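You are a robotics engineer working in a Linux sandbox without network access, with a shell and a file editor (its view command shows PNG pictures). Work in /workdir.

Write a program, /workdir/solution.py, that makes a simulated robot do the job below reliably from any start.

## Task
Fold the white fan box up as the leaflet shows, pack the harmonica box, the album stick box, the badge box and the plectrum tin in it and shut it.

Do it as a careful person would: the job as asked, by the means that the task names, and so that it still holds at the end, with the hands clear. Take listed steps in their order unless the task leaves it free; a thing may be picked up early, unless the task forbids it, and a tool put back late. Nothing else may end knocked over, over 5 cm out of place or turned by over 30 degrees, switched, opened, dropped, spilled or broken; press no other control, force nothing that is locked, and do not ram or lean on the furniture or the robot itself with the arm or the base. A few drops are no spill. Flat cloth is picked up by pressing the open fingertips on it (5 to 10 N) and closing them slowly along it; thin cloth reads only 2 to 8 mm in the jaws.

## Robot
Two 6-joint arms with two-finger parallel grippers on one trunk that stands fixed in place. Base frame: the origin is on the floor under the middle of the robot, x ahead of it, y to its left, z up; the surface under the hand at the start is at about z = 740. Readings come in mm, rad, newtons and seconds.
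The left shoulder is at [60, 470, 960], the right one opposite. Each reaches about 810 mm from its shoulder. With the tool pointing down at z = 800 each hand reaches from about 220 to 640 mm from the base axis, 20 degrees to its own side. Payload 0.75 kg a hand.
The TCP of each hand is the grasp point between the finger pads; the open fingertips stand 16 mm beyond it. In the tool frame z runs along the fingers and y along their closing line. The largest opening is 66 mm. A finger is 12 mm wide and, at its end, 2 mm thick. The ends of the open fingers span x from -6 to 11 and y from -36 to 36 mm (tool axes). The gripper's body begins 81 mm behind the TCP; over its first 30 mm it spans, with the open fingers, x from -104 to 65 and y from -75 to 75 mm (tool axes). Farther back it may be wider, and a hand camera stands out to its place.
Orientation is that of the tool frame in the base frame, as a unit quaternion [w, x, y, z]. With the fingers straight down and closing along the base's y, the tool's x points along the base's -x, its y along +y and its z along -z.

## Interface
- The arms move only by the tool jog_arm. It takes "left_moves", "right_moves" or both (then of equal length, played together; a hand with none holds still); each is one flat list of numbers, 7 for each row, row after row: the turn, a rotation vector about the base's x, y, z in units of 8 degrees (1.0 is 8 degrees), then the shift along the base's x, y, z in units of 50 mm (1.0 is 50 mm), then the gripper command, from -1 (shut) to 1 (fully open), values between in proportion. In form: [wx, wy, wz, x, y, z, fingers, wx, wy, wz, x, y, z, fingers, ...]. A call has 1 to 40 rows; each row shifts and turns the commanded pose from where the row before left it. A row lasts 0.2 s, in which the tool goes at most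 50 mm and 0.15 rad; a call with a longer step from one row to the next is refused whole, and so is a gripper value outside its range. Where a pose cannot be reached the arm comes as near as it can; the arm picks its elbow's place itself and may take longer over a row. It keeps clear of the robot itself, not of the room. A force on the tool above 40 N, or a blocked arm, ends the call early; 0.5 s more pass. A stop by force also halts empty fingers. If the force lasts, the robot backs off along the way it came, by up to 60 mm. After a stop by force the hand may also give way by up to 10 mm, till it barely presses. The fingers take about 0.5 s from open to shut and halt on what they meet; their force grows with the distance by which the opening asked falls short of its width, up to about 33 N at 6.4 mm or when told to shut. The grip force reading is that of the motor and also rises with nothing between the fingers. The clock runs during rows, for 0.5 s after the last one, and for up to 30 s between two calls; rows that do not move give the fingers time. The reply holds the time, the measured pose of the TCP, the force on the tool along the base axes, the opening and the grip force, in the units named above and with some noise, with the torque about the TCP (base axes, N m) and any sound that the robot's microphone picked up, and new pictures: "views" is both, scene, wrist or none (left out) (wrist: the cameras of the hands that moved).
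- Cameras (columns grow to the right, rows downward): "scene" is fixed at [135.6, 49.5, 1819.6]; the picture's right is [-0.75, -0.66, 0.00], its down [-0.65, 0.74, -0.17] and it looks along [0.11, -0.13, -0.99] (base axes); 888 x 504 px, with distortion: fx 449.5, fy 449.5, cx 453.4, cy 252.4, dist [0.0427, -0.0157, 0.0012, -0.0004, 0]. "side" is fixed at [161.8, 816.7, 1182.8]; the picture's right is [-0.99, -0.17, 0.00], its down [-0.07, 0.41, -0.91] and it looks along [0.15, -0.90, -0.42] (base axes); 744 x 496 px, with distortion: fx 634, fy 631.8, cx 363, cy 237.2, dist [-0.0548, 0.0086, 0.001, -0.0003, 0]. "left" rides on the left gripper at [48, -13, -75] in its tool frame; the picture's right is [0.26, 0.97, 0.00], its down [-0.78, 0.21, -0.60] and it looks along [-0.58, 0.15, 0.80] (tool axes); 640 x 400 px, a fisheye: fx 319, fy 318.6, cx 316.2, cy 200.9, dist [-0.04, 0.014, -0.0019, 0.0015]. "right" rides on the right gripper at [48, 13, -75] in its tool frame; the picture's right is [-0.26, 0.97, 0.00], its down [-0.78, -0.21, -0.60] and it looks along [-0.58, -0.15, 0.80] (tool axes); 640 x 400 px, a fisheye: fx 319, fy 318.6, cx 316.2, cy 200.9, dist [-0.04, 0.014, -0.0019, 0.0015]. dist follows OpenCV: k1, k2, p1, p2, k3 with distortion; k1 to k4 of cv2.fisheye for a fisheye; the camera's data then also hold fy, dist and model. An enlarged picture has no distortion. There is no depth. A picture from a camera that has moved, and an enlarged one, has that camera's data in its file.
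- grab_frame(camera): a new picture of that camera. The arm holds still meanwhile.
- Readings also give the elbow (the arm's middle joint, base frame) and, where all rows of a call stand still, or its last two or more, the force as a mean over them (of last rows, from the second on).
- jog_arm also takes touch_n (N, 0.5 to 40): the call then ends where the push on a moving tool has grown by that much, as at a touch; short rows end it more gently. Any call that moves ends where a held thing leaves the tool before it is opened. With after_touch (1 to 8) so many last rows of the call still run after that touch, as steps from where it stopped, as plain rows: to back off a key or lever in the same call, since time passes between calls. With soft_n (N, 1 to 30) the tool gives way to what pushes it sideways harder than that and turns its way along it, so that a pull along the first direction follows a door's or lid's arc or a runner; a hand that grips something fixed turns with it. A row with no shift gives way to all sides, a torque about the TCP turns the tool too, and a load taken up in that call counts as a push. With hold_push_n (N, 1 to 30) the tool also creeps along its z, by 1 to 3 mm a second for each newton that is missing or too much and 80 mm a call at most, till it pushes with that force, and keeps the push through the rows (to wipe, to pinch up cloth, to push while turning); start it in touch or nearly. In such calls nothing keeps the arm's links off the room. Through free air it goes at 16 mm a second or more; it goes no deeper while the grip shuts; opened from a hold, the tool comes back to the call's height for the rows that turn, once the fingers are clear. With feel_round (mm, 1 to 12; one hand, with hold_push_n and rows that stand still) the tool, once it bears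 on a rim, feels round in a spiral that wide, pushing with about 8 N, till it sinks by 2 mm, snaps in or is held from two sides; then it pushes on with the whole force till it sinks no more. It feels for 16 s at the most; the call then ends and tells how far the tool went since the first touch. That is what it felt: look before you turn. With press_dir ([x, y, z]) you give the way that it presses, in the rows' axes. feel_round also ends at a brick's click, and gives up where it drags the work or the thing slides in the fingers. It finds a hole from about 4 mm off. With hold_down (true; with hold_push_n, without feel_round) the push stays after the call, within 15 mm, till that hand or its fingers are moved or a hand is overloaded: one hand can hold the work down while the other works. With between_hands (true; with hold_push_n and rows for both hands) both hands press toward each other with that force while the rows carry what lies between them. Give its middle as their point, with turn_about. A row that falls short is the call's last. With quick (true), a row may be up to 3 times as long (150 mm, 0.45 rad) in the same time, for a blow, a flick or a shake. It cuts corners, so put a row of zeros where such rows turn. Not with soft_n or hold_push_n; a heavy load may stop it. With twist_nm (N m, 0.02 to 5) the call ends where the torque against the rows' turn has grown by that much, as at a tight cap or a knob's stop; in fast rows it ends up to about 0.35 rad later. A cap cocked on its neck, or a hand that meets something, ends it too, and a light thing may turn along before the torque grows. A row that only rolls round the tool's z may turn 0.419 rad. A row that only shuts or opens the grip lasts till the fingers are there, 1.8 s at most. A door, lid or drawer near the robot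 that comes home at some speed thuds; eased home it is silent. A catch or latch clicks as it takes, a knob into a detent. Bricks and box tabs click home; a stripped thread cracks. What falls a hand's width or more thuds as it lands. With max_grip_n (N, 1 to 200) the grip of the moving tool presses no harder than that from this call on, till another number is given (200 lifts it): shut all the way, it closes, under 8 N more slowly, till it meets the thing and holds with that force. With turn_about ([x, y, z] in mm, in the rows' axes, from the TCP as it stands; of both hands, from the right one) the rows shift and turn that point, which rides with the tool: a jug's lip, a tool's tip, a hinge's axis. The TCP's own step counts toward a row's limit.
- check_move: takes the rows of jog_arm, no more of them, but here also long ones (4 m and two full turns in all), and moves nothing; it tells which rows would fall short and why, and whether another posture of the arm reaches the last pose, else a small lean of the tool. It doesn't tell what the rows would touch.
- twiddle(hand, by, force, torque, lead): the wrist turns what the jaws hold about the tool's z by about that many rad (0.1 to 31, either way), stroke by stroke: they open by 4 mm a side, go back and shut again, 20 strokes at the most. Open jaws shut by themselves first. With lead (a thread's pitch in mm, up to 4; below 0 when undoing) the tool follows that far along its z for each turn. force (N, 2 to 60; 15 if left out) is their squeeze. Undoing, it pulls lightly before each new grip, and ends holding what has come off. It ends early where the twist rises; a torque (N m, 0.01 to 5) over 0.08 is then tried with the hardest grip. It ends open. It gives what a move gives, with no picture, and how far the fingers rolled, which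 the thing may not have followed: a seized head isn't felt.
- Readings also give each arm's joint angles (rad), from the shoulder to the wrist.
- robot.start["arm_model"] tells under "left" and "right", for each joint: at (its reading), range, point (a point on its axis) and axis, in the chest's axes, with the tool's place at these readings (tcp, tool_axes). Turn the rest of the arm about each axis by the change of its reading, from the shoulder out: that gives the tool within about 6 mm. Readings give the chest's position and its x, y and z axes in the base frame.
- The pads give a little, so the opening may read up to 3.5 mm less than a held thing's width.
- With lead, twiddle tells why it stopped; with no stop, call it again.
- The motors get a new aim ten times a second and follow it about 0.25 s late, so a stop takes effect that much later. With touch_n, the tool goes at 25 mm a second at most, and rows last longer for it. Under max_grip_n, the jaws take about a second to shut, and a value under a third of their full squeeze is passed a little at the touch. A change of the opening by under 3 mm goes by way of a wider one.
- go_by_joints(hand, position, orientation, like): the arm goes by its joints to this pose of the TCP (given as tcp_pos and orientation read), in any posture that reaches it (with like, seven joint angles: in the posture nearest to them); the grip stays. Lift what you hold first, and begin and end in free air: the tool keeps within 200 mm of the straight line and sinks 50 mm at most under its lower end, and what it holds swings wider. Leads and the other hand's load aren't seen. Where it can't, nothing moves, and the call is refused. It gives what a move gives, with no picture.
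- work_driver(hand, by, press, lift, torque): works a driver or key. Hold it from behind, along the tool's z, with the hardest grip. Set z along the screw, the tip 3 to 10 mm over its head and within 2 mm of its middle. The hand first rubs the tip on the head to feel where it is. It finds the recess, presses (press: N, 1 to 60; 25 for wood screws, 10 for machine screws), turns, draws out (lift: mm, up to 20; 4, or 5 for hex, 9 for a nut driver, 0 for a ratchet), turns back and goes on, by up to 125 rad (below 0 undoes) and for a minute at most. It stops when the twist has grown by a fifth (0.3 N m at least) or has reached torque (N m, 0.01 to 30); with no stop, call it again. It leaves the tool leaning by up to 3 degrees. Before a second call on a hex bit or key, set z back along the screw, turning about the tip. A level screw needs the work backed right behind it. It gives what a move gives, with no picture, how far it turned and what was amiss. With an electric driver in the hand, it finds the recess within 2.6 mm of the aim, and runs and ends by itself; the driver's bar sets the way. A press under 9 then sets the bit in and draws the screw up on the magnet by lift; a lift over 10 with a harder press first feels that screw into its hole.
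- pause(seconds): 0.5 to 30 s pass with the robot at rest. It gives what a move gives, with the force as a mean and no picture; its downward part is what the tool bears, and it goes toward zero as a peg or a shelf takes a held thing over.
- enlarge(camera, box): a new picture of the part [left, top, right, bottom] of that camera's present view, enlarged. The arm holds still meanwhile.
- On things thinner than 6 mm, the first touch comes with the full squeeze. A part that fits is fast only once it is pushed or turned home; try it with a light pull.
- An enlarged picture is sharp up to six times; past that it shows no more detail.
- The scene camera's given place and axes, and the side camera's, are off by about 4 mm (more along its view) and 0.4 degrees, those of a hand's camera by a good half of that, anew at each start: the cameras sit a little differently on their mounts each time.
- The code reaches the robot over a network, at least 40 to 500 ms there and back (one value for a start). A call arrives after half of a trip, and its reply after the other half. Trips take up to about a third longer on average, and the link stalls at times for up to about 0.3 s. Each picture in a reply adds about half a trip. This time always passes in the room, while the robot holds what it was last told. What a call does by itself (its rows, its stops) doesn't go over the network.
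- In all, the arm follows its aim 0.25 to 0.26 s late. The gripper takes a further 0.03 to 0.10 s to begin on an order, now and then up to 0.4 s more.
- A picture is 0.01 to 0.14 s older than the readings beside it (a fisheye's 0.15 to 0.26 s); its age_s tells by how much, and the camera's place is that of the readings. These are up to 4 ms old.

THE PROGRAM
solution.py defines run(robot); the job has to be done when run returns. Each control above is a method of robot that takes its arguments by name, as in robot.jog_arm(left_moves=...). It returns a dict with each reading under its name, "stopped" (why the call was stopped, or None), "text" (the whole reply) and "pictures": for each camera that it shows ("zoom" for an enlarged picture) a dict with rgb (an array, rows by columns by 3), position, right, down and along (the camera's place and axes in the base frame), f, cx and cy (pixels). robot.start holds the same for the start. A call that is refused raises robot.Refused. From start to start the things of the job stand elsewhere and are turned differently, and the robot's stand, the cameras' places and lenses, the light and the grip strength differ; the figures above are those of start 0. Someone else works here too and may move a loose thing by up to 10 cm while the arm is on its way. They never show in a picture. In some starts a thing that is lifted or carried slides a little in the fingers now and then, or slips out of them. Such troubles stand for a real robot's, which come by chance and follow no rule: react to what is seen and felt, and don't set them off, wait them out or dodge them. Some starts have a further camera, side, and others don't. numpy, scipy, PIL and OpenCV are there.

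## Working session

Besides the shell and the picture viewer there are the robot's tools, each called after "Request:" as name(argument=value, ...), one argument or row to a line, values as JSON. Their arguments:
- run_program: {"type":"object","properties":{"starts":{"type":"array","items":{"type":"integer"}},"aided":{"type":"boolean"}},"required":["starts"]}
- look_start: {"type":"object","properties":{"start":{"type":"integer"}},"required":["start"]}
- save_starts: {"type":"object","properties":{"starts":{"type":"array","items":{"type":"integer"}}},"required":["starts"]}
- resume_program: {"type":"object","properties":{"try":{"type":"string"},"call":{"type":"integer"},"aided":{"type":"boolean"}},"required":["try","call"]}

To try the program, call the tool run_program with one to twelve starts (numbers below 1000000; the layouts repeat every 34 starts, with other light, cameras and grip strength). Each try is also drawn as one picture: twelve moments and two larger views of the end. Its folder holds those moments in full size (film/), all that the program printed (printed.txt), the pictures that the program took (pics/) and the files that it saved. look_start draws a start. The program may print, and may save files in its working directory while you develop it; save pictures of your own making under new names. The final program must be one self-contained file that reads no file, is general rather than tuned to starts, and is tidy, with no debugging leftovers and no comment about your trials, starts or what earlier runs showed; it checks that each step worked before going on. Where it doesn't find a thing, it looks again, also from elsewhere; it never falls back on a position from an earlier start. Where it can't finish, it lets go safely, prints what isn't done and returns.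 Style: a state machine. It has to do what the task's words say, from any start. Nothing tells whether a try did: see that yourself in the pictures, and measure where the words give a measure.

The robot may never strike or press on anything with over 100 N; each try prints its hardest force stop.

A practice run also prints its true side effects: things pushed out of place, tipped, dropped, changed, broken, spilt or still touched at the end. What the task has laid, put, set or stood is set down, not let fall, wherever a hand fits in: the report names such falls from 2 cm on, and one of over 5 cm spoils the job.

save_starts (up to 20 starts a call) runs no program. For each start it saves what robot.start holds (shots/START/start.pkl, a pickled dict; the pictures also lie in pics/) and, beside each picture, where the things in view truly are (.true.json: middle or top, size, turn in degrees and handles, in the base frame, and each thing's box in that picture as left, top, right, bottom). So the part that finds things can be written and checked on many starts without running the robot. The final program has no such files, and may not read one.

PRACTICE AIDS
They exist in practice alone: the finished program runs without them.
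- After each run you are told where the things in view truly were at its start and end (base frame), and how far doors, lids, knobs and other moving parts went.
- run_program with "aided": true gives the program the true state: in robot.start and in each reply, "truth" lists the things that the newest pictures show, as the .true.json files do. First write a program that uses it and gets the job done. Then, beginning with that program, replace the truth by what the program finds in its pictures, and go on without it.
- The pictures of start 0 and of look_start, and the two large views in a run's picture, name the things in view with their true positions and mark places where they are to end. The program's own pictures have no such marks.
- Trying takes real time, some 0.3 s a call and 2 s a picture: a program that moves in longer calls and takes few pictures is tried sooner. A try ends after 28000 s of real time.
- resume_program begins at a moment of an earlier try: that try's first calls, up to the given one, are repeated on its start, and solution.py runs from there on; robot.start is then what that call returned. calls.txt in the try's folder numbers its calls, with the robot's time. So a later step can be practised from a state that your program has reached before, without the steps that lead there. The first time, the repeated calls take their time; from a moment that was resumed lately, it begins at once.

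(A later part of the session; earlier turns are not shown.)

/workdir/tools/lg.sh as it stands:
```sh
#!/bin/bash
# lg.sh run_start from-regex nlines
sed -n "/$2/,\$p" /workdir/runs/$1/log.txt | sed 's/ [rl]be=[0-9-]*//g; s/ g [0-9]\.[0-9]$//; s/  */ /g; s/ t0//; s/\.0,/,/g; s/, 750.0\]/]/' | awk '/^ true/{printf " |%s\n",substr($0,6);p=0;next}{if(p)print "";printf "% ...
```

```bash
cd /workdir; cp solution.py dev/sol_062.py; for s in 5 30 10; do echo "##### $s"; tools/lg.sh 062_start$s '=== front ' 62 190; done
```

```text
##### 5
=== front [110] 183s
[111] 186s retire:878 r [ 0.1 -29.2 128. ] err [-0.3 0.3 -2. ] F [ 0. -0.2 -2.4] w 50.4
[113] look [392. -79.7] 1.6 s+=62 s-=61 fe+=62 fe-=59 be+=64 be-=58 313/0.88 313/0.88 cpu 0.5 | [393, -82] 1.0 lfe=58 ls=62
[114] 193s hold:909 l [ 1.5 37.7 14.5] err [ 1.5 2.7 -1.2] F [-2.1 2.2 1.1] w 30.2
[115] 195s hold:910 l [ 3.9 35.9 9.1] err [3.9 0.9 2.4] F [ 2.9 -3.6 23.3] w 30.1
[116] look [391.9 -79.6] 1.6 s+=61 s-=61 fe+=62 fe-=59 be+=64 be-=59 262/0.88 265/0.91 cpu 0.5 | [392, -82] 1.0 rs=62 ls=62 rfe=62 lfe=58
[117] 200s lift_edge:986 r [ 2.3 -154.3 34.8] err [-2.1 -0.7 1.1] F [0.3 0.4 0.6] w 66.0
[117] 200s lift_edge:986 l [ 3.7 35.6 8.8] err [3.6 0.7 2.2] F [ 2.8 -0.2 30.2] w 30.1
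[118] 201s touch_edge:968 r [ 9.3 -153.3 15.8] err [-0.5 1.3 1.5] F [-2. -0.8 1.4] w 66.0
[119] 203s touch_edge:969 r [ 9.4 -147.2 9.9] err [-0.3 -0.6 0.6] F [ -1.2 -11.6 4.1] w 66.0
[120] 205s lift_edge:990 r [ 9.4 -152.5 14.3] err [-0.4 -0.3 -0.2] F [ 2.5 2.3 -2. ] w 66.0
[121] 205s touch_edge:968 r [ 9.4 -154.5 15.1] err [-0.3 0.1 0.8] F [ 2.1 1.6 -1.9] w 66.0
[122] 207s touch_edge:969 r [ 8.9 -147.2 10.2] err [-0.8 -0.6 0.8] F [-1.8 -9.1 0.6] w 66.0
[123] 209s lift_edge:996 r [ 9.2 -143.6 34.4] err [-0. -3.9 -3.7] F [-1.2 -9.6 -1. ] w 66.0
[124] 212s fold_front:1034 r [ 4.6 -57.7 61.4] err [-4.8 7.6 -1.4] F [-0.9 -2.2 0.5] w 66.0
[125] 217s fold_front:1036 r [ 19.6 -91.4 17.6] err [10.5 -7.1 2.6] F [ -3.1 -12.5 12.6] w 66.0
[126] 219s fold_front:1039 r [ 6.6 -39. 51.3] err [-2.7 3.5 -0.5] F [-2. -1.9 1. ] w 66.0
[127] 222s fold_front:1041 r [ 9.3 -152.9 54.2] err [ 0. 0.5 -0.4] F [ 2.4 2.1 -2. ] w 66.0
[128] 224s retire:878 r [ 9.2 -155.3 129.7] err [-0. -1.8 -0.3] F [ 0. -0.4 -1.6] w 66.0
[130] look [390.6 -79.6] 1.6 s+=61 s-=62 fe+=63 fe-=59 be+=64 be-=41 front=5 top=21 261/0.88 261/0.88 cpu 0.5 | [392, -81] 1.0 rs=62 ls=62 rfe=62 lfe=58
 white share {'front': 0} 0.91
FAULT still flat: ['front']
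[131] 229s recover:1548 l [ 3. 52. 25.8] err [-1.1 -0.5 -1.2] F [ 2.4 -2.3 -2.1] w 44.2
[132] 231s retire:878 l [ 3.8 53.2 168.5] err [-0.3 0.7 -1.5] F [ 0.1 0.4 -2. ] w 44.2
[134] 234s retire:878 r [-315. -143.8 210.7] err [-0.2 -2.4 -0.3] F [ 0.3 1.4 -0.2] w 66.0
=== clear [135] 235s
[136] look [392.3 -81.6] 0.9 s+=61 s-=61 fe+=62 fe-=59 be+=61 be-=41 299/0.85 299/0.85 cpu 0.6 | [393, -83] 1.0 lfe=58 ls=62
 find harmonica box 22 [455.8 324.2 759.7] yaw 176 tilt [ 0.6 -0.8] | true [460, 323, 760.0] 176.0 0
 find album stick box 18 [ 418.9 -371.1 757.9] yaw 97 tilt [-0.9 -0.7] | true [418, -374, 758.0] -84.0 0
 find badge box 18 [ 479.9 -383.5 757.8] yaw 103 tilt [-0.4 0.5] | true [479, -387, 758.0] -77.0 0
 find plectrum tin 18 [292.7 361.5 758.2] yaw 0 tilt [-0.5 -1.9] | true [297, 362, 758.0] -168.0 0
=== front [140] 235s
[141] look [392.3 -81.6] 0.9 s+=61 s-=61 fe+=62 fe-=59 be+=61 be-=41 300/0.85 299/0.84 cpu 0.5 | [393, -83] 1.0 lfe=58 ls=62
[142] 242s hold:909 l [ 0.8 37.9 15.9] err [0.8 2.9 0.2] F [-1.8 1.6 1.4] w 30.4
[143] 244s hold:910 l [ 3.2 35.5 8.6] err [3.2 0.5 1.9] F [ 0.4 -1.3 26.6] w 29.8
[144] look [392.4 -81.9] 0.9 s+=61 s-=61 fe+=62 fe-=59 be+=61 be-=34 263/0.87 263/0.87 cpu 0.4 | [393, -84] 1.0 rs=61 ls=62 rfe=62 lfe=58
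[145] 249s lift_edge:986 r [ 6.2 -155.1 33.2] err [ 1.9 -1.5 -0.4] F [-0.1 -0.6 0.8] w 66.0
[145] 249s lift_edge:986 l [ 2.9 35.5 8.4] err [3. 0.2 1.7] F [ 1.4 2.6 31.2] w 29.8
[146] 250s touch_edge:968 r [ 11.1 -153.7 15. ] err [1.4 0.9 0.7] F [-2.4 -0.6 1.1] w 66.0
[147] 252s touch_edge:969 r [ 9.6 -147.3 10. ] err [-0.1 -0.7 0.6] F [ -0.8 -10.4 0.8] w 66.0
[148] 254s lift_edge:990 r [ 9. -151.5 12.8] err [-1. 0.8 -1.7] F [ 2.1 1.2 -2.5] w 66.0
[149] 254s touch_edge:968 r [ 8.6 -154.6 13.7] err [-1.1 0. -0.7] F [ 3.4 1.3 -2.2] w 66.0
[150] 256s touch_edge:969 r [ 9. -146.9 10. ] err [-0.7 -0.3 0.6] F [-1.5 -8.7 0.6] w 66.0
[151] 258s lift_edge:996 r [ 9.2 -141.8 36.1] err [-0. -2.4 -1.9] F [ 0. -9.9 -1. ] w 66.0
[152] 261s fold_front:1034 r [ 8.4 -65.5 62.2] err [-1. -0.2 -0.6] F [-1.5 -4.5 1.6] w 66.0
[153] 266s fold_front:1036 r [ 12.8 -90.2 14.9] err [ 3.8 -5.9 -0. ] F [ -1.6 -12. 6.2] w 66.0
[154] 268s fold_front:1039 r [ 12.2 -47.8 51.1] err [ 3. -5.3 -0.6] F [-3.2 -6.6 2. ] w 66.0
[155] 271s fold_front:1041 r [ 8.2 -152.7 53. ] err [-1. 0.7 -1.6] F [ 2.8 2.8 -1.6] w 66.0
[156] 273s retire:878 r [ 9.1 -155.1 129.8] err [-0.1 -1.7 -0.2] F [ 0.3 -0.1 -2.2] w 66.0
[158] look [391.7 -82. ] 0.9 s+=56 s-=56 fe+=62 fe-=59 be+=61 be-=35 front=35 top=36 255/0.87 256/0.88 cpu 0.5 | [392, -84] 1.0 rs=57 ls=57 fw=34 rfe=62 lfe=58
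 white share {'front': 0} 0.0
=== roll [158] 275s
[159] 280s roll_front:1072 r [ 2.2 -166.7 53.4] err [-3.8 -1.2 -1.6] F [-1.7 -0.4 0.5] w 43.0
[160] 285s roll_front:1073 r [ 10.1 -47.1 50.7] err [4.1 3.9 4.2] F [-1.3 -1.8 3.4] w 54.0
[161] 289s clamp_side:1056 l [108.5 27.3 18.3] err [-0.6 -0.7 -2. ] F [-4.5 2.6 1.1] w 56.1
[162] 292s clamp_side:1058 l [92.7 29.2 10.7] err [1. 1.2 2.6] F [ 4.2 -4. 6.1] w 15.0
[163] 296s unclamp_side:1062 l [104.1 26.2 92.4] err [ 0.2 -1.8 -0.6] F [ 2.1 -1.9 -1.8] w 61.6
[164] 299s clamp_side:1056 l [-108.4 27.5 21.3] err [ 0.6 -0.5 1. ] F [ 0.8 -0.6 1.5] w 56.2
[165] 303s clamp_side:1058 l [-91.4 27.3 10. ] err [ 0.3 -0.7 1.9] F [-4.3 8. 17.8] w 15.3
[166] look [390.1 -77.5] 1.5 s+=87 s-=87 fe+=88 fe-=89 be+=61 be-=35 front=89 top=67 inner=7 198/0.80 204/0.81 cpu 0.5 | [391, -79] 1.0 wt=70 iw=5 ls=91 fw=90 rfe=92 lfe=90 rs=88
[167] 305s roll_front:1080 l [-89.5 23.3 10. ] err [ 0.5 -1. 2. ] F [-3.4 5.2 15.6] w 15.3
[167] 305s roll_front:1080 r [ 10.7 -52.8 24.6] err [4.7 1.2 4.6] F [-1.5 -1.3 5.6] w 40.2
##### 30
=== front [121] 245s
[122] 249s retire:878 r [ 0.1 -31. 129.7] err [-0.4 -1.2 -0.3] F [ 0.6 -0.4 -1.8] w 50.1
[124] look [406.8 -80.3] 0.0 s-=60 s+=61 fe+=60 fe-=60 be+=59 be-=57 305/0.89 305/0.89 cpu 0.4 | [407, -85] 0.0 lfe=60 ls=61
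[125] 257s hold:909 l [ 2.3 36. 15.3] err [ 2.3 1. -0.4] F [-1.8 0.6 0.9] w 29.8
[126] 260s hold:910 l [ 1.7 35.8 7. ] err [1.7 0.8 0.3] F [ 5.2 -6. 27.7] w 29.8
[127] look [406.8 -80.8] 0.0 s-=60 s+=61 fe+=60 fe-=60 be+=42 be-=57 248/0.87 248/0.87 cpu 0.5 | [407, -86] 0.0 rs=61 ls=61 rfe=60 lfe=60
[128] 266s lift_edge:986 r [ 4.6 -156.1 33.4] err [ 0.2 -2.5 -0.2] F [0.4 1.2 1.7] w 65.9
[128] 266s lift_edge:986 l [ 1.2 36.5 6.8] err [1.1 1. 0.2] F [ 4.8 -3.6 28.9] w 29.8
[129] 267s touch_edge:968 r [ 9.1 -155.4 13.7] err [-0.6 -0.8 -0.7] F [-2.2 -1. 0.1] w 65.9
[130] 269s touch_edge:969 r [ 6.6 -147.5 8.4] err [-3.1 -0.9 -0.9] F [ -1.9 -10.8 -0.8] w 65.9
[131] 271s lift_edge:990 r [ 8.8 -151.7 12.8] err [ 2. 0.8 -0.3] F [ 3. 1.8 -2.2] w 65.9
[132] 272s touch_edge:968 r [ 11.3 -153.7 14.7] err [1.6 0.9 0.4] F [-0.6 -0.1 -2.2] w 65.9
[133] 274s touch_edge:969 r [ 8.1 -147. 8.4] err [-1.7 -0.4 -0.9] F [ -2.2 -10.5 1.3] w 65.9
[134] 277s lift_edge:996 r [ 8.5 -142.5 34.5] err [ 0.3 -3. -2. ] F [ 0.7 -9.5 -0.4] w 65.9
[135] 280s fold_front:1034 r [ 2.9 -58.5 64.2] err [-5.4 6.8 1.4] F [-1.9 -2.7 -0.3] w 65.9
[136] 285s fold_front:1036 r [ 11.5 -93.2 13.3] err [ 3.5 -8.8 -1.6] F [-2.8 -9.9 1.9] w 65.9
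[137] 288s fold_front:1039 r [ 11.6 -46.8 51.4] err [ 3.4 -4.4 -0.3] F [-1. -5.8 0.7] w 65.9
[138] 291s fold_front:1041 r [ 8.3 -152.6 53.6] err [ 0.2 0.9 -1. ] F [ 2.8 1.9 -1.4] w 65.9
[139] 293s retire:878 r [ 8.6 -152.7 128.2] err [ 0.5 0.7 -1.8] F [-0.1 -0.8 -2.7] w 65.9
[141] look [405.3 -79.9] 0.3 s-=57 s+=56 fe+=60 fe-=63 be+=38 be-=57 front=35 top=35 241/0.87 241/0.87 cpu 0.6 | [406, -85] 0.0 rs=56 ls=58 fw=36 lfe=63 rfe=60
 white share {'front': 0} 0.0
=== roll [141] 295s
[142] 302s roll_front:1072 r [ 4.9 -166.3 54. ] err [-1.1 -0.8 -1. ] F [-2. -1. 0.5] w 42.9
[143] 306s roll_front:1073 r [ 7.1 -49.6 50.9] err [1.1 1.4 4.4] F [-3.1 -3.2 4.3] w 53.7
[144] 311s clamp_side:1056 l [108.4 27.7 19.5] err [-0.7 -0.3 -0.8] F [-1.4 0.4 0.5] w 55.9
[145] 315s clamp_side:1058 l [95.3 31.7 8.5] err [3.6 3.7 0.4] F [ 5.2 -3.8 5.8] w 15.6
[146] 319s unclamp_side:1062 l [101.7 27.7 91. ] err [-2.3 -0.3 -2.1] F [ 0.5 -1.1 -1.5] w 61.7
[147] 323s clamp_side:1056 l [-112.6 29.6 15.1] err [-3.5 1.6 -5.1] F [-1.5 1.9 2.2] w 56.0
[148] 327s clamp_side:1058 l [-96.2 29.5 8.8] err [-4.5 1.5 0.8] F [-2.9 4.3 12.5] w 14.9
[149] look [402.2 -73.3] 1.0 s-=90 s+=89 fe+=88 fe-=88 be+=46 be-=57 front=89 top=66 inner=7 176/0.81 177/0.81 cpu 0.6 | [403, -78] 1.0 wt=68 iw=5 ls=86 fw=90 rfe=90 lfe=94 rs=88
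[150] 330s roll_front:1080 l [-92.4 23.8 8.8] err [-4. 1.4 0.7] F [-3.4 3.1 11.2] w 14.2
[150] 330s roll_front:1080 r [ 9.4 -53.2 23.7] err [3.4 0.8 3.7] F [-1.4 -2.8 6.6] w 40.1
[151] 333s roll_front:1086 l [-91.9 23.8 8.8] err [-3.5 1.3 0.7] F [-1.9 3.6 12.2] w 14.2
[151] 333s roll_front:1086 r [ 11. -62.5 17.1] err [ 5. 5. 11.1] F [1.8 1.3 8.2] w 19.6 g 24.5
[152] 338s seat_tabs:1098 r [ 3. -73.4 18.4] err [-3. -5.9 0.4] F [-2.8 -3.8 25.1] w 11.3 g 17.0
[153] 342s unclamp_side:1062 l [-106.2 29.2 97.2] err [-2.3 1.2 4.2] F [ 0.6 -1.8 -2.2] w 62.3
[154] 344s retire:878 l [-105.4 29. 132.3] err [-1.5 1. 2.3] F [ 0.3 -0.5 -0.5] w 62.3
[156] 349s free_front:1119 r [ 7.4 -67.7 89.5] err [ 1.4 -0.2 -0.5] F [-0.1 0.7 -2.4] w 40.1
[157] 351s retire:878 r [ 6.9 -67.9 129.2] err [ 0.9 -0.4 -0.8] F [ 0. 0.2 -1.8] w 40.1
[159] look [400.7 -81.7] 0.0 s-=73 s+=73 fe+=82 fe-=79 be+=46 be-=44 front=55 top=58 inner=38 238/0.71 231/0.67 294/0.92 295/0.92 cpu 1.0 | [401, -87] 0.0 lfe=84 ls=73 iw=56 wt=45 fw=55
FAULT the front wall has sprung open again
[160] 355s retire:878 l [-320.7 314.4 210.2] err [-0.2 2.5 -0.8] F [ 0.4 -2.1 -0.9] w 62.3
[162] 358s retire:878 r [-322. -149.4 210.7] err [-1.2 -1.3 -0.3] F [ 0.4 1.9 -0.4] w 40.1
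=== clear [163] 359s
[164] look [400.6 -81.7] 0.0 s-=73 s+=73 fe+=82 fe-=79 be+=46 be-=44 front=55 top=58 inner=38 239/0.69 234/0.71 297/0.93 257/0.81 cpu 0.9 | [401, -87] 0.0 lfe=84 ls=73 iw=56 wt=45 fw=55
 find harmonica box 22 [318.3 439.5 760. ] yaw 169 tilt [-1.2 2.5] | true [320, 436, 759.0] -12.0 18
 find album stick box 18 [ 300.2 -312.1 758. ] yaw 0 tilt [-0.3 0.2] | true [299, -318, 758.0] 0.0 0
 find badge box 18 [ 433.6 -340. 757.9] yaw 25 tilt [-0.6 0.3] | true [433, -347, 758.0] -155.0 0
 find plectrum tin 18 [490.4 313.9 758.2] yaw 90 tilt [ 0.1 -1.1] | true [493, 309, 758.0] 148.0 0
=== roll [168] 359s
[169] look [400.6 -81.7] 0.0 s-=73 s+=73 fe+=82 fe-=79 be+=46 be-=44 front=55 top=58 inner=38 235/0.70 235/0.68 297/0.94 257/0.81 cpu 0.9 | [401, -87] 0.0 lfe=84 ls=73 iw=56 wt=45 fw=55
[170] look [400.6 -81.7] 0.0 s-=73 s+=73 fe+=83 fe-=79 be+=46 be-=44 front=55 top=56 inner=40 293/0.77 292/0.93 cpu 0.5 | [401, -87] 0.0 lfe=84 ls=73 iw=56 wt=45 fw=55
[171] 371s hold:909 l [ 2.3 38.3 15.1] err [ 2.3 3.3 -0.6] F [-2.5 2.2 1.4] w 30.2
[172] 373s hold:910 l [ 2.6 36. 7.2] err [2.6 1. 0.5] F [ 6.7 -6.5 25.3] w 30.2
[173] look [400.6 -81.5] 0.1 s-=73 s+=73 fe+=82 fe-=78 be+=36 be-=44 front=55 top=55 inner=41 238/0.74 238/0.83 cpu 0.6 | [401, -87] 0.0 rs=73 ls=73 iw=56 fw=55 rfe=84 lfe=84
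[174] 380s roll_front:1072 r [ 3.8 -166.9 54.7] err [-2.2 -1.4 -0.3] F [-1.9 -0.7 0.8] w 42.3
[175] 384s roll_front:1073 r [ 7.3 -41.6 65.1] err [ 1.3 9.4 18.6] F [-9.6 -7.4 20.3] w 52.3
[176] 389s clamp_side:1056 l [107.2 26.6 18.1] err [-1.9 -1.4 -2.1] F [-3.9 2.3 1.2] w 56.5
[177] 393s clamp_side:1058 l [97.3 32.6 10.6] err [5.5 4.6 2.6] F [ 4.8 -2.6 7.2] w 18.0 g 10.5
[178] 397s unclamp_side:1062 l [102.5 27.2 92.7] err [-1.4 -0.8 -0.4] F [ 2.1 -0.4 -1.8] w 62.2
[179] 400s clamp_side:1056 l [-109.4 27.9 21.1] err [-0.4 -0.1 0.9] F [ 0.7 -0.2 1.1] w 56.1
[180] 405s clamp_side:1058 l [-93.9 28.8 9.2] err [-2.1 0.8 1.1] F [-2.1 6.6 15.5] w 18.3 g 12.8
##### 10
=== front [98] 173s
[99] 176s retire:878 r [ 0.8 -30.6 128.5] err [ 0.4 -1. -1.5] F [ 0.8 0.4 -1.7] w 49.8
[101] look [406. -81.6] -1.7 s-=61 s+=59 fe+=61 fe-=60 be+=62 be-=59 294/0.85 294/0.85 cpu 0.4 | [404, -78] -1.0 lfe=59 ls=62
[102] 184s hold:909 l [ 2.8 39.8 15.3] err [ 2.8 4.8 -0.4] F [-2.7 2.9 1.3] w 29.3
[103] 186s hold:910 l [ 3.2 37.3 8.2] err [3.2 2.3 1.5] F [ 2.6 -0.2 26.6] w 29.3
[104] look [406.1 -82. ] -1.7 s-=61 s+=59 fe+=61 fe-=60 be+=62 be-=48 254/0.86 253/0.86 cpu 0.4 | [404, -79] -1.0 rs=60 ls=62 rfe=61 lfe=59
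[105] 191s lift_edge:986 r [ 4.3 -154.1 33.9] err [-0. -0.4 0.2] F [0.6 0.4 1.5] w 64.8
[105] 191s lift_edge:986 l [ 3. 37.6 8.2] err [3.1 2.2 1.5] F [ 3.2 2.2 32.4] w 29.3
[106] 192s touch_edge:968 r [ 9.2 -154.6 14.3] err [-0.5 -0. -0.1] F [-3.5 -1. 0.6] w 64.8
[107] 194s touch_edge:969 r [ 9.3 -147.3 9.6] err [-0.5 -0.7 0.3] F [ 1. -6.5 -0.1] w 65.9
[108] 196s lift_edge:990 r [ 10. -152.8 13.8] err [ 0.4 -0.5 -0.3] F [ 2.3 1.6 -2.8] w 65.2
[109] 196s touch_edge:968 r [ 10.2 -155.2 13.9] err [ 0.5 -0.6 -0.4] F [ 2. 2. -1.8] w 65.2
[110] 198s touch_edge:969 r [ 8.4 -147. 9.3] err [-1.4 -0.4 -0.1] F [-1.5 -7.9 0.1] w 65.9
[111] 200s lift_edge:996 r [ 8.8 -142.4 36.8] err [ 0.1 -2.9 -0.7] F [ -0.2 -10.4 -1.4] w 65.9
[112] 204s fold_front:1034 r [ 4.6 -60.3 64.6] err [-4.2 5. 1.9] F [-3.2 -2. -0.3] w 64.8
[113] 208s fold_front:1036 r [ 10.9 -90.3 14.4] err [ 2.4 -6. -0.5] F [ -3.8 -10.4 4.2] w 66.2
[114] 211s fold_front:1039 r [ 10.8 -47.3 52.1] err [ 2.1 -4.9 0.3] F [-2.4 -7.3 1.1] w 65.4
[115] 214s fold_front:1041 r [ 8.8 -154.3 54.3] err [ 0.1 -0.8 -0.4] F [ 2.5 1.5 -2.1] w 64.9
[116] 215s retire:878 r [ 9. -154.9 129. ] err [ 0.3 -1.5 -1. ] F [-0.4 -0.3 -1.7] w 64.9
[118] look [405. -82.9] -1.5 s-=56 s+=55 fe+=61 fe-=60 be+=62 be-=48 front=38 top=31 245/0.89 246/0.90 cpu 0.5 | [403, -79] -1.0 rs=55 ls=57 fw=35 rfe=61 lfe=59
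 white share {'front': 0} 0.0
=== roll [118] 217s
[119] 223s roll_front:1072 r [ 5.5 -166.5 54. ] err [-0.5 -1. -1. ] F [-2.3 -1.1 1.4] w 42.9
[120] 227s roll_front:1073 r [ 7.9 -49.2 50.4] err [1.9 1.8 3.9] F [-3.2 -2.7 5.8] w 53.6
[121] 232s clamp_side:1056 l [105.7 23.7 19. ] err [-3.4 -4.3 -1.2] F [-3.8 3.4 1.3] w 55.8
 STOP stopped in row 14 (left hand): the held thing left the tool; the commanded pose is now the measured one []
[124] 237s clamp_side:1058 l [92.3 30.9 9.4] err [0.6 2.9 1.3] F [ 2.4 -1.5 9.3] w 15.7
[125] 241s unclamp_side:1062 l [102.5 29. 90.8] err [-1.5 1. -2.2] F [ 0.5 0.4 -1.1] w 62.2
[126] 244s clamp_side:1056 l [-109.6 28.6 19.8] err [-0.6 0.6 -0.4] F [0.2 0.9 0.3] w 56.2
[127] 248s clamp_side:1058 l [-94.8 28.2 9.5] err [-3.1 0.2 1.4] F [-2.7 3.6 14.5] w 15.3
[128] look [404.3 -78.1] -1.3 s-=92 s+=86 fe+=88 fe-=83 be+=62 be-=48 front=90 top=66 inner=5 166/0.79 168/0.79 cpu 0.5 | [403, -75] -1.0 wt=71 iw=6 ls=87 fw=90 rfe=95 lfe=94 rs=87
[129] 251s roll_front:1080 l [-93.7 23.8 9.5] err [-2.8 0.2 1.4] F [-3.4 3. 13.8] w 15.3
[129] 251s roll_front:1080 r [ 7.4 -52.6 23.2] err [1.4 1.4 3.2] F [-1. -2.5 5.4] w 38.9
[130] 253s roll_front:1086 l [-93.5 23.7 9.4] err [-2.7 0.1 1.3] F [-2.9 3.5 14. ] w 15.3
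[130] 253s roll_front:1086 r [ 8.6 -62.3 16. ] err [ 2.6 5.2 10. ] F [-0.3 0.9 7.9] w 19.3 g 27.0
[131] 258s seat_tabs:1098 r [ 1.8 -74.1 10.3] err [-4.2 -6.6 -7.7] F [ 0.4 0.8 16.3] w 9.0 g 12.9
 heard: click, click
[132] 261s unclamp_side:1062 l [-103.9 27.2 95.2] err [ 0.1 -0.8 2.2] F [ 0.3 -2.6 -1.9] w 62.5
[133] 263s retire:878 l [-105.2 28.3 129.9] err [-1.2 0.3 -0.1] F [ 0.1 -0.2 -1.9] w 62.5
[135] 267s free_front:1119 r [ 7.7 -68.9 88.6] err [ 1.7 -1.4 -1.4] F [ 1.2 -1. -0.5] w 40.2
[136] 269s retire:878 r [ 6. -68.5 128.9] err [-0. -1. -1.1] F [-0.5 0.2 -0.7] w 40.2
[138] look [405.1 -82. ] -2.8 s-=93 s+=89 fe+=89 fe-=82 be+=62 be-=48 front=79 top=87 inner=88 209/0.66 208/0.66 157/0.40 185/0.51 cpu 1.1 | [403, -78] -2.0 lfe=90 ls=89 wt=80 fw=90 iw=100 r
FAULT the front wall has sprung open again
[139] 273s retire:878 l [-339.6 297.7 210.6] err [ 0.1 1.7 -0.4] F [ 0.6 -1.5 -0.1] w 62.5
[141] 275s retire:878 r [-317.8 -164.6 210.9] err [-0.2 -1.1 -0.1] F [ 0.7 2.2 -0.2] w 40.2
=== clear [142] 276s
[143] look [405.2 -81.8] -2.7 s-=93 s+=89 fe+=82 fe-=89 be+=62 be-=48 front=79 top=87 inner=88 214/0.67 213/0.67 154/0.39 154/0.40 cpu 1.1 | [403, -78] -2.0 lfe=90 ls=89 wt=80 fw=90 iw=100 r
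 find harmonica box 22 [520.4 337.2 759.6] yaw 159 tilt [-0.1 -1.4] | true [516, 343, 760.0] 159.0 0
 find album stick box 18 [ 448.9 -365.8 758. ] yaw 124 tilt [-0. -0.9] | true [450, -363, 758.0] 125.0 0
 find badge box 18 [ 258.6 -254.5 757.9] yaw 36 tilt [0.1 0.6] | true [258, -253, 758.0] 36.0 0
 find plectrum tin 18 [321. 264.9 758.3] yaw -0 tilt [ 0.6 -2. ] | true [316, 269, 758.0] 77.0 0
=== roll [147] 276s
[148] look [405.2 -81.8] -2.7 s-=93 s+=89 fe+=82 fe-=89 be+=62 be-=48 front=79 top=87 inner=88 214/0.67 213/0.67 156/0.40 154/0.40 cpu 1.0 | [403, -78] -2.0 lfe=90 ls=89 wt=80 fw=90 iw=100 r
[149] look [405.1 -81.8] -2.8 s-=92 s+=89 fe+=82 fe-=82 be+=62 be-=48 front=79 top=86 inner=87 213/0.68 212/0.68 cpu 0.6 | [403, -78] -2.0 lfe=90 ls=89 wt=80 fw=90 iw=100 rfe=90
[150] 285s hold:909 l [ 4.3 38.2 15.1] err [ 4.3 3.2 -0.6] F [-2.7 2.1 1.5] w 30.2
[151] 287s hold:910 l [ 4.1 36.5 8.4] err [4.1 1.5 1.7] F [ 5.1 -5.1 26.3] w 30.3
[152] look [405. -82.4] -2.8 s-=93 s+=89 fe+=82 fe-=81 be+=62 be-=48 front=80 top=83 inner=85 184/0.66 182/0.65 cpu 0.6 | [403, -79] -2.0 rs=89 ls=89 iw=100 fw=90 wt=80 rfe=90
[153] 293s roll_front:1072 r [ 4.7 -165.7 56.1] err [-1.3 -0.2 1.1] F [-2. -0.9 0.5] w 42.4
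[154] 298s roll_front:1073 r [ 6.1 -50.2 44.7] err [ 0.1 0.8 -1.8] F [-2.5 -2.1 2. ] w 53.6
[155] 302s clamp_side:1056 l [105.7 24.4 19.1] err [-3.4 -3.6 -1.2] F [-4.2 4. 0.6] w 56.2
[156] 306s clamp_side:1058 l [93.7 29.5 9.4] err [2. 1.5 1.4] F [ 6.4 -3.7 6.1] w 16.1
[157] 310s unclamp_side:1062 l [102. 26.3 93.3] err [-2. -1.7 0.3] F [ 1.5 -2.5 -1.9] w 62.3
```

```bash
cd /workdir && for d in runs/061_start* runs/062_start*; do echo "## $d"; awk '/=== roll/{n++} n==1' $d/log.txt | awk '/=== (lock|clear)/{exit}1' | grep -E -A1 'roll_front:[0-9]+ r|seat_tabs|look .*inner' | grep -vE '^--|clamp|free_front|retire| l \[' | tail -n +3 | sed 's/  */ /g; s/ F \[[^]]*\]//; s/[0-9]*\/0\.[0-9]*//g; s/cpu.*//; s/^\[[0-9]*\] //; s/^[0-9]*s //; s/roll_front:[0-9]* r//' | grep -v '^look' | tr '\n' '|' | cut -c1-520; echo; done
```

```text
## runs/061_start1
 true [409.0, -90.0, 750.0] 1.0 t0 wt=70 iw=5 ls=88 fw=90 lbe=44 rfe=92 lfe=90 rs=87| [ 8.7 -53.7 21.8] err [2.7 0.3 1.8] w 39.4 g 1.9| [ 9.6 -62.8 14.4] err [3.6 4.7 8.4] w 21.2 g 22.5| heard: click, click|seat_tabs:1065 r [ 1.1 -75.5 7.1] err [ -4.9 -8. -10.9] w 9.1 g 10.1| true [409.0, -94.0, 751.0] -1.0 t0 lfe=90 ls=89 llw=1 wt=80 fw=90 iw=99 lbe=44 rfe=90|

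## runs/061_start12
 true [410.0, -95.0, 750.0] -1.0 t0 wt=70 iw=6 ls=87 fw=90 lbe=53 rfe=90 lfe=94 rs=88| [ 8.1 -54.2 20.8] err [ 2.1 -0.2 0.8] w 39.1 g 1.6| [ 9.2 -63.8 13.8] err [3.2 3.7 7.8] w 20.0 g 22.1| heard: click, click|seat_tabs:1065 r [ 2.2 -76.1 10.9] err [-3.8 -8.6 -7.1] w 8.8 g 14.3| true [409.0, -98.0, 750.0] -3.0 t0 lfe=90 ls=90 llw=1 wt=80 fw=90 iw=99 lbe=41 rfe=90|

## runs/061_start19
 true [404.0, -93.0, 750.0] 1.0 t0 wt=69 iw=5 ls=86 fw=90 lbe=50 rfe=90 lfe=96 rs=88| [ 8. -54.7 21.1] err [ 2. -0.7 1.1] w 37.5 g 2.3| [ 7.2 -62.2 14.3] err [1.2 5.3 8.3] w 20.3 g 25.3|seat_tabs:1065 r [ -0. -74.1 6.5] err [ -6. -6.6 -11.5] w 9.1 g 9.0| true [405.0, -90.0, 750.0] 0.0 t0 lfe=90 ls=89 llw=1 wt=80 fw=90 iw=99 lbe=42|

## runs/061_start23

## runs/061_start27
 true [399.0, -79.0, 750.0] 0.0 t0 wt=71 iw=6 ls=86 fw=90 lbe=47 rfe=92 lfe=96 rs=87| [ 9.2 -53.5 22.3] err [3.2 0.5 2.3] w 38.1 g 1.7| [ 10. -62.3 16.1] err [ 4. 5.2 10.1] w 19.8 g 26.9| heard: click, click|seat_tabs:1065 r [ 2.4 -75.4 7.3] err [ -3.6 -7.9 -10.7] w 9.0 g 10.6| true [397.0, -84.0, 751.0] -1.0 t0 lfe=90 ls=89 wt=80 fw=90 iw=99 lbe=42 rfe=90|

## runs/061_start29
 true [390.0, -74.0, 750.0] 1.0 t0 wt=70 iw=5 ls=87 fw=90 lbe=50 rfe=93 lfe=94 rs=87| [ 7.8 -52.8 21.9] err [1.8 1.2 1.9] w 38.3 g 1.8| [ 7.6 -62.7 13. ] err [1.6 4.8 7. ] w 17.7 g 23.7|seat_tabs:1065 r [ 0.1 -74.3 7.4] err [ -5.9 -6.8 -10.6] w 9.2 g 9.1| true [389.0, -76.0, 751.0] 0.0 t0 llw=1 lfe=90 ls=89 wt=80 fw=90 iw=99 lbe=45 rfe=90|

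## runs/061_start31
 true [408.0, -77.0, 750.0] 2.0 t0 wt=69 iw=5 ls=88 fw=90 lbe=43 rfe=93 lfe=90 rs=87| [ 8.9 -52.1 24.3] err [2.9 1.9 4.3] w 39.6 g 1.2| [ 11. -61.8 16.6] err [ 5. 5.7 10.6] w 19.0 g 26.3| STOP stopped in row 7 (right hand): the held thing left the tool; the commanded pose is now the measured one []|seat_tabs:1065 r [ 7.3 -70.1 15.5] err [ 1.3 -2.6 -2.5] w 9.3 g 12.5| true [408.0, -81.0, 751.0] 2.0 t0 lfe=90 ls=89 wt=80 fw=90 iw=99 lbe=43 rfe=90|

## runs/061_start5
 true [388.0, -74.0, 750.0] 2.0 t0 wt=67 iw=5 ls=89 fw=90 lbe=54 rfe=99 lfe=90 rs=84| [ 8.3 -53.2 22.1] err [2.3 0.8 2.1] w 39.6 g 1.9| [ 9.5 -61.9 14.9] err [3.5 5.6 8.9] w 21.6 g 18.6|seat_tabs:1065 r [ -2.1 -74. 16.2] err [-8.1 -6.5 -1.8] w 18.3 g 16.5| true [387.0, -77.0, 751.0] 0.0 t0 llw=1 lfe=90 ls=88 wt=72 fw=89 iw=102 lbe=43|

## runs/062_start1
 true [412.0, -92.0, 750.0] 1.0 t0 wt=69 iw=5 ls=87 fw=90 lbe=46 rfe=90 lfe=94 rs=88| [ 7.3 -53.3 21.8] err [1.3 0.7 1.8] w 40.2 g 1.7| [ 8.9 -62.6 15.3] err [2.9 4.9 9.3] w 20.4 g 22.7| heard: click, click|seat_tabs:1098 r [ 1.2 -74.8 6.2] err [ -4.8 -7.3 -11.8] w 8.9 g 9.8| true [414.0, -95.0, 751.0] -1.0 t0 lfe=90 ls=89 llw=1 wt=80 fw=90 iw=99 lbe=44 rfe=90|

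## runs/062_start10
 true [403.0, -75.0, 750.0] -1.0 t0 wt=71 iw=6 ls=87 fw=90 lbe=50 rfe=95 lfe=94 rs=87| [ 7.4 -52.6 23.2] err [1.4 1.4 3.2] w 38.9 g 2.7| [ 8.6 -62.3 16. ] err [ 2.6 5.2 10. ] w 19.3 g 27.0|seat_tabs:1098 r [ 1.8 -74.1 10.3] err [-4.2 -6.6 -7.7] w 9.0 g 12.9| heard: click, click| true [403.0, -78.0, 750.0] -2.0 t0 lfe=90 ls=89 wt=80 fw=90 iw=100 lbe=45 rfe=90|

## runs/062_start13
 true [404.0, -77.0, 750.0] 0.0 t0 wt=72 iw=5 ls=86 fw=90 lbe=50 rfe=92 lfe=97 rs=88| [ 6.4 -53. 22.9] err [0.4 1. 2.9] w 39.5 g 1.0| [ 6.4 -61.6 14.2] err [0.4 5.9 8.2] w 20.5 g 25.0| heard: click, click|seat_tabs:1098 r [ -0.9 -74.7 9. ] err [-6.9 -7.2 -9. ] w 8.8 g 11.4| true [403.0, -82.0, 750.0] -1.0 t0 llw=1 lfe=90 ls=89 wt=80 fw=90 iw=100 lbe=44 rfe=90|

## runs/062_start21
 true [388.0, -73.0, 750.0] 2.0 t0 wt=70 iw=5 ls=87 fw=91 lbe=50 rfe=98 lfe=95 rs=85| [ 5. -52.2 22.6] err [-1. 1.8 2.6] w 40.6 g 2.2| [ 5.8 -61.6 15.6] err [-0.2 5.9 9.6] w 21.6 g 18.3| heard: click, click|seat_tabs:1098 r [ -1.4 -74.9 4.6] err [ -7.4 -7.4 -13.4] w 8.9 g 7.4| true [388.0, -79.0, 751.0] 1.0 t0 lfe=90 ls=89 wt=81 fw=90 iw=98 lbe=47|

## runs/062_start22
 true [397.0, -97.0, 750.0] 0.0 t0 wt=68 iw=5 ls=87 fw=89 lbe=49 rfe=92 lfe=92 rs=87| [ 7.2 -53.4 22.4] err [1.2 0.6 2.4] w 40.4 g 2.5| [ 8.8 -65. 14.3] err [2.8 2.5 8.3] w 16.0 g 25.6|seat_tabs:1098 r [ 0.4 -75.8 6.5] err [ -5.6 -8.3 -11.5] w 9.5 g 8.5| heard: click, click| true [397.0, -100.0, 751.0] 0.0 t0 ls=89 lfe=90 llw=1 wt=80 fw=90 iw=99 lbe=42|

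## runs/062_start23
 true [401.0, -94.0, 750.0] 1.0 t0 wt=67 iw=5 ls=88 fw=89 lbe=51 rfe=96 lfe=90 rs=85| [ 7.3 -53.9 22.1] err [1.3 0.1 2.1] w 39.2 g 1.5| [ 7.1 -62.6 14.5] err [1.1 4.9 8.5] w 20.6 g 22.4| heard: click, click|seat_tabs:1098 r [ 0.1 -75. 14.8] err [-5.9 -7.5 -3.2] w 8.8 g 17.5| true [402.0, -96.0, 751.0] 0.0 t0 ls=90 lfe=90 llw=1 wt=80 fw=90 iw=99 lbe=43 rfe=90|

## runs/062_start25
 true [404.0, -72.0, 750.0] 1.0 t0 wt=72 iw=5 ls=88 fw=90 lbe=43 rfe=92 lfe=90 rs=88| [ 7.7 -54.3 23.5] err [ 1.7 -0.3 3.5] w 40.0 g 0.8| [ 8.7 -64.2 17.3] err [ 2.7 3.3 11.3] w 17.9 g 31.6| heard: click, click|seat_tabs:1098 r [ 2.2 -75.7 11.7] err [-3.8 -8.2 -6.3] w 9.2 g 13.3| true [405.0, -76.0, 751.0] -1.0 t0 lfe=90 ls=89 wt=80 fw=90 iw=100 lbe=43 rfe=90|

## runs/062_start28
 true [403.0, -79.0, 750.0] 1.0 t0 wt=72 iw=6 ls=86 fw=91 lbe=51 rfe=95 lfe=98 rs=87| [ 6.7 -53.1 20.2] err [0.7 0.9 0.2] w 43.2 g 1.4| [ 8.8 -62.8 15.3] err [2.8 4.7 9.3] w 19.8 g 27.7| STOP stopped in row 7 (right hand): the held thing left the tool; the commanded pose is now the measured one []|seat_tabs:1098 r [ 8.3 -68.7 23.1] err [ 2.3 -1.2 5.1] w 9.0 g 18.6| true [405.0, -78.0, 751.0] 2.0 t0 lfe=90 ls=89 wt=80 lbe=43 fw=90 iw=99|

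## runs/062_start29
 true [387.0, -71.0, 750.0] 2.0 t0 wt=70 iw=5 ls=88 fw=90 lbe=49 rfe=92 lfe=90 rs=88| [ 8.2 -53.4 22.1] err [2.2 0.6 2.1] w 39.0 g 1.6| [ 8.8 -63.3 15. ] err [2.8 4.2 9. ] w 17.6 g 25.3| heard: click, click|seat_tabs:1098 r [ 1.2 -74.9 8.1] err [-4.8 -7.4 -9.9] w 9.2 g 10.1| true [388.0, -74.0, 750.0] 0.0 t0 llw=1 lfe=90 ls=89 wt=80 fw=90 iw=99 lbe=44 rfe=90|

## runs/062_start30
 true [403.0, -78.0, 750.0] 1.0 t0 wt=68 iw=5 ls=86 fw=90 lbe=49 rfe=90 lfe=94 rs=88| [ 9.4 -53.2 23.7] err [3.4 0.8 3.7] w 40.1 g 0.9| [ 11. -62.5 17.1] err [ 5. 5. 11.1] w 19.6 g 24.5|seat_tabs:1098 r [ 3. -73.4 18.4] err [-3. -5.9 0.4] w 11.3 g 17.0| true [401.0, -87.0, 750.0] 0.0 t0 lfe=84 ls=73 iw=56 wt=45 fw=55 lbe=43|

## runs/062_start5
 true [391.0, -79.0, 750.0] 1.0 t0 wt=70 iw=5 ls=91 fw=90 lbe=52 rfe=92 lfe=90 rs=88| [ 10.7 -52.8 24.6] err [4.7 1.2 4.6] w 40.2 g 0.7| [ 11.5 -62.1 15.8] err [5.5 5.4 9.8] w 21.3 g 19.4|seat_tabs:1098 r [ 3.1 -72.6 16.8] err [-2.9 -5.1 -1.2] w 19.1 g 18.5| true [389.0, -92.0, 750.0] 0.0 t0 lfe=82 ls=69 llw=1 iw=46 wt=51 fw=54 lbe=44|

## runs/062_start8
 true [395.0, -91.0, 751.0] 1.0 t0 wt=67 iw=5 ls=86 fw=90 lbe=55 rfe=98 lfe=95 rs=84| [ 8.3 -51.2 24.6] err [2.3 2.8 4.6] w 40.2 g 2.1| [ 8.9 -64.8 11.9] err [2.9 2.7 5.9] w 10.8 g 13.8|seat_tabs:1098 r [ 4.6 -71.6 11.1] err [-1.4 -4.1 -6.9] w 8.8 g 9.7| true [393.0, -97.0, 750.0] -1.0 t0 lfe=90 ls=90 wt=80 fw=90 iw=99 lbe=45 rfe=90|
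```

```bash
cd /workdir && tools/lg.sh 062_start5 '^.167. ' 48 190 | grep -v ' find '; echo; tools/lg.sh 062_start30 '^.180. ' 18 190
```

```text
[167] 305s roll_front:1080 l [-89.5 23.3 10. ] err [ 0.5 -1. 2. ] F [-3.4 5.2 15.6] w 15.3
[167] 305s roll_front:1080 r [ 10.7 -52.8 24.6] err [4.7 1.2 4.6] F [-1.5 -1.3 5.6] w 40.2
[168] 308s roll_front:1086 l [-89.3 23.1 10. ] err [ 0.7 -1.2 2. ] F [-2.9 6.2 15.2] w 15.2
[168] 308s roll_front:1086 r [ 11.5 -62.1 15.8] err [5.5 5.4 9.8] F [2.7 1.1 7.5] w 21.3 g 19.4
[169] 312s seat_tabs:1098 r [ 3.1 -72.6 16.8] err [-2.9 -5.1 -1.2] F [-3.9 -4. 26.3] w 19.1 g 18.5
[170] 315s unclamp_side:1062 l [-103.6 26.4 92.2] err [ 0.3 -1.6 -0.9] F [ 0.4 1.5 -1.9] w 61.8
[171] 316s retire:878 l [-103.9 26.8 129.6] err [-0. -1.2 -0.4] F [ 0.1 -0.8 -1.3] w 61.8
[173] 321s free_front:1119 r [ 8.8 -68.2 91.6] err [ 2.8 -0.7 1.6] F [ 2.5 1.2 -1.5] w 40.0
[174] 323s retire:878 r [ 8.3 -68.6 131.5] err [ 2.3 -1.1 1.5] F [-0.4 1.2 -1.8] w 40.0
[176] look [388.3 -90.2] 0.3 s+=67 s-=69 fe+=81 fe-=94 be+=49 be-=31 front=55 top=57 inner=35 164/0.54 220/0.70 296/0.79 269/0.74 cpu 1.0 | [389, -92] 0.0 lfe=82 ls=69 llw=1 iw=46 wt=51 fw=5
FAULT the front wall has sprung open again
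[177] 326s retire:878 l [-306.7 323.5 210.2] err [-0.1 1.7 -0.8] F [ 0.5 -1.4 0.2] w 61.8
[179] 328s retire:878 r [-309.6 -139.9 210.4] err [-0.6 -1.7 -0.6] F [-0.5 2.7 0.5] w 40.0
=== clear [180] 329s
[181] look [388.1 -90.2] 0.2 s+=67 s-=69 fe+=81 fe-=95 be+=49 be-=31 front=55 top=51 inner=32 215/0.60 264/0.70 264/0.74 266/0.75 cpu 1.1 | [389, -92] 0.0 lfe=82 ls=69 llw=1 iw=46 wt=51 fw=5
=== roll [185] 329s
[186] look [388.1 -90.2] 0.2 s+=67 s-=69 fe+=81 fe-=95 be+=49 be-=31 front=55 top=51 inner=32 263/0.70 176/0.56 263/0.74 264/0.74 cpu 1.1 | [389, -92] 0.0 lfe=82 ls=69 llw=1 iw=46 wt=51 fw=5
[187] look [388.3 -90.2] 0.3 s+=67 s-=69 fe+=81 fe-=95 be+=49 be-=31 front=55 top=55 inner=37 294/0.85 294/0.86 cpu 0.7 | [389, -92] 0.0 lfe=82 ls=69 llw=1 iw=46 wt=51 fw=54
[188] 338s hold:909 l [ 2.2 35.8 14.2] err [ 2.2 0.8 -1.5] F [-2.1 2.7 0.9] w 30.0
[189] 340s hold:910 l [ 3. 35. 8.6] err [3. 0. 1.9] F [ 5.5 -7.5 25.3] w 29.8
[190] look [388.3 -90.4] 0.3 s+=67 s-=69 fe+=81 fe-=91 be+=49 be-=26 front=55 top=54 inner=38 258/0.89 259/0.89 cpu 0.6 | [389, -92] 0.0 rs=68 ls=69 iw=46 fw=54 rfe=84 lfe=82
[191] 346s roll_front:1072 r [ 5. -165.7 55.3] err [-1. -0.2 0.3] F [ 0. -0.6 0.7] w 42.9
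[192] 350s roll_front:1073 r [ 9.9 -50.6 51. ] err [3.9 0.4 4.5] F [ 0.1 -1.4 2.1] w 53.6
[193] 354s clamp_side:1056 l [107.9 26. 21.4] err [-1.1 -2. 1.2] F [-1.7 1. 1.3] w 56.3
[194] 357s clamp_side:1058 l [90. 27.8 10.6] err [-1.7 -0.2 2.6] F [ 5.5 -5.4 6.4] w 15.5
[195] 361s unclamp_side:1062 l [101.5 26.1 88.8] err [-2.4 -1.9 -4.2] F [ 0.9 -0.1 -2.2] w 62.1
[196] 365s clamp_side:1056 l [-110.9 28.5 19.6] err [-1.8 0.5 -0.7] F [ 0.3 -0.6 -0.1] w 56.0
[197] 368s clamp_side:1058 l [-94. 28.7 10. ] err [-2.3 0.7 1.9] F [-4.2 8.3 16.8] w 14.9
[198] look [384.5 -85.3] 1.4 s+=80 s-=87 fe+=88 fe-=89 be+=49 be-=26 front=84 top=69 inner=8 214/0.84 188/0.82 cpu 0.6 | [386, -87] 1.0 iw=43 wt=43 ls=91 fw=84 rfe=88 lfe=89 rs=80
[199] 371s roll_front:1080 l [-89.4 24.8 9.9] err [-1.9 0.4 1.8] F [-4.4 5.1 16.3] w 14.8
[199] 371s roll_front:1080 r [ 9.5 -53.7 26.6] err [3.5 0.3 6.6] F [-0.5 -0.3 5.2] w 42.3
[200] 373s roll_front:1086 l [-89.5 22.5 10.3] err [-1.9 -2. 2.2] F [-1.2 1. 12.3] w 15.4
[200] 373s roll_front:1086 r [ 2.3 -65.8 3.1] err [-3.7 1.7 -2.9] F [2.3 3.6 0.4] w 26.5 g 20.2
[201] 377s seat_tabs:1098 r [ -4.7 -74.4 1.9] err [-10.7 -6.9 -16.1] F [ 0.6 3.1 12.1] w 24.6 g 20.5
[202] 381s unclamp_side:1062 l [-103.4 28.7 93.4] err [0.6 0.7 0.4] F [ 0.6 -0.8 -1.2] w 62.0
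[203] 382s retire:878 l [-102.5 28.1 129.4] err [ 1.5 0.1 -0.6] F [-0.3 0.2 -1.3] w 62.0
[205] 387s free_front:1119 r [ 7.6 -69.6 87.8] err [ 1.6 -2.1 -2.2] F [ 0.8 0.6 -2.4] w 39.7
[206] 388s retire:878 r [ 5.8 -71.4 129.3] err [-0.2 -3.9 -0.7] F [ 0.2 1. -1.5] w 39.7
[209] look [384.5 -85.3] 1.4 s+=80 s-=87 fe+=88 fe-=89 be+=49 be-=26 front=84 top=69 inner=8 0/0.00 0/0.00 0/0.00 0/0.00 0/0.00 14/0.06 0/0.00 18/0.05 cpu 1.3 | [30, -233, 944.0] 83.0 t4 iw=
FAULT the box is not to be seen
[210] 392s retire:878 l [-297.1 324.1 210.1] err [-0.1 1.7 -0.9] F [ 0.7 -1.5 -0.8] w 62.0
[212] 394s retire:878 r [-308.3 -139.8 210.4] err [-0.4 -2.3 -0.6] F [0.6 1.5 0.1] w 40.9
=== clear [213] 395s
[215] look [384.5 -85.3] 1.4 s+=80 s-=87 fe+=88 fe-=89 be+=49 be-=26 front=84 top=69 inner=8 0/0.00 0/0.00 0/0.00 0/0.00 0/0.00 27/0.10 0/0.00 17/0.05 cpu 1.3 | [30, -234, 943.0] 83.0 t4 iw=

[180] 405s clamp_side:1058 l [-93.9 28.8 9.2] err [-2.1 0.8 1.1] F [-2.1 6.6 15.5] w 18.3 g 12.8
[181] look [401.9 -77.7] 1.5 s-=87 s+=72 fe+=88 fe-=88 be+=46 be-=44 front=86 top=68 inner=7 142/0.62 100/0.54 cpu 0.6 | [403, -83] 1.0 iw=44 wt=30 ls=81 fw=96 lfe=150 rfe=124 rs=72
 STOP stopped in row 6 (right hand): the force on the tool passed its limit at 41 N (the readings are from after the stop); the commanded pose is now the measured one []
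[182] 408s roll_front:1080 l [-92.2 27.4 9.3] err [0. 0. 0.] F [ 0.6 0.5 -0.6] w 16.7
[182] 408s roll_front:1080 r [ 12.7 -44. 57.4] err [0. 0. 0.] F [ 0.5 -2.6 3.4] w 45.4
FAULT stopped in row 6 (right hand): the force on the tool passed its limit at 41 N (the readings are from after the stop); the commanded pose is now the measured one
[183] 410s recover:1548 l [-85.4 35.2 39.7] err [ 1.1 -6.3 10.6] F [ 2. -2.7 -2. ] w 30.6
[184] 413s retire:878 l [-84.1 36.3 180.9] err [ 2.4 -5.2 10.9] F [-1.3 0.7 -2.3] w 30.6
[186] 417s recover:1548 r [ 13.3 -41.4 89.2] err [1.7 6. 7.2] F [ 2.1 2.1 -1.3] w 59.6
[187] 419s retire:878 r [ 14.2 -41.7 176.7] err [2.6 5.7 6.7] F [ 0.2 -0.1 -0.1] w 59.6
=== clear [188] 421s
[189] look [406.7 -51.5] 2.7 s-=66 s+=65 fe+=82 fe-=83 be+=46 be-=44 front=57 top=53 inner=34 81/0.20 150/0.53 75/0.23 293/0.84 cpu 0.9 | [408, -57] 2.0 lfe=88 ls=66 iw=51 wt=41 fw=57
 find harmonica box 22 [318.4 440. 760. ] yaw 169 tilt [-1.1 2.2] | true [320, 437, 759.0] -12.0 18
 find album stick box 18 [ 300.6 -311.9 758. ] yaw 0 tilt [-0.4 0.2] | true [299, -318, 758.0] 0.0 0
 find badge box 18 [ 434. -339.8 757.9] yaw 25 tilt [-0.5 0.2] | true [433, -347, 758.0] -155.0 0
 find plectrum tin 18 [490.5 314.1 758.2] yaw 90 tilt [ 0.1 -1.1] | true [493, 310, 758.0] 148.0 0
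=== roll [193] 421s
[194] look [406.7 -51.6] 2.7 s-=66 s+=65 fe+=82 fe-=84 be+=46 be-=44 front=57 top=54 inner=34 186/0.52 97/0.35 293/0.83 295/0.84 cpu 1.0 | [408, -57] 2.0 lfe=88 ls=66 iw=51 wt=41 fw=57
```

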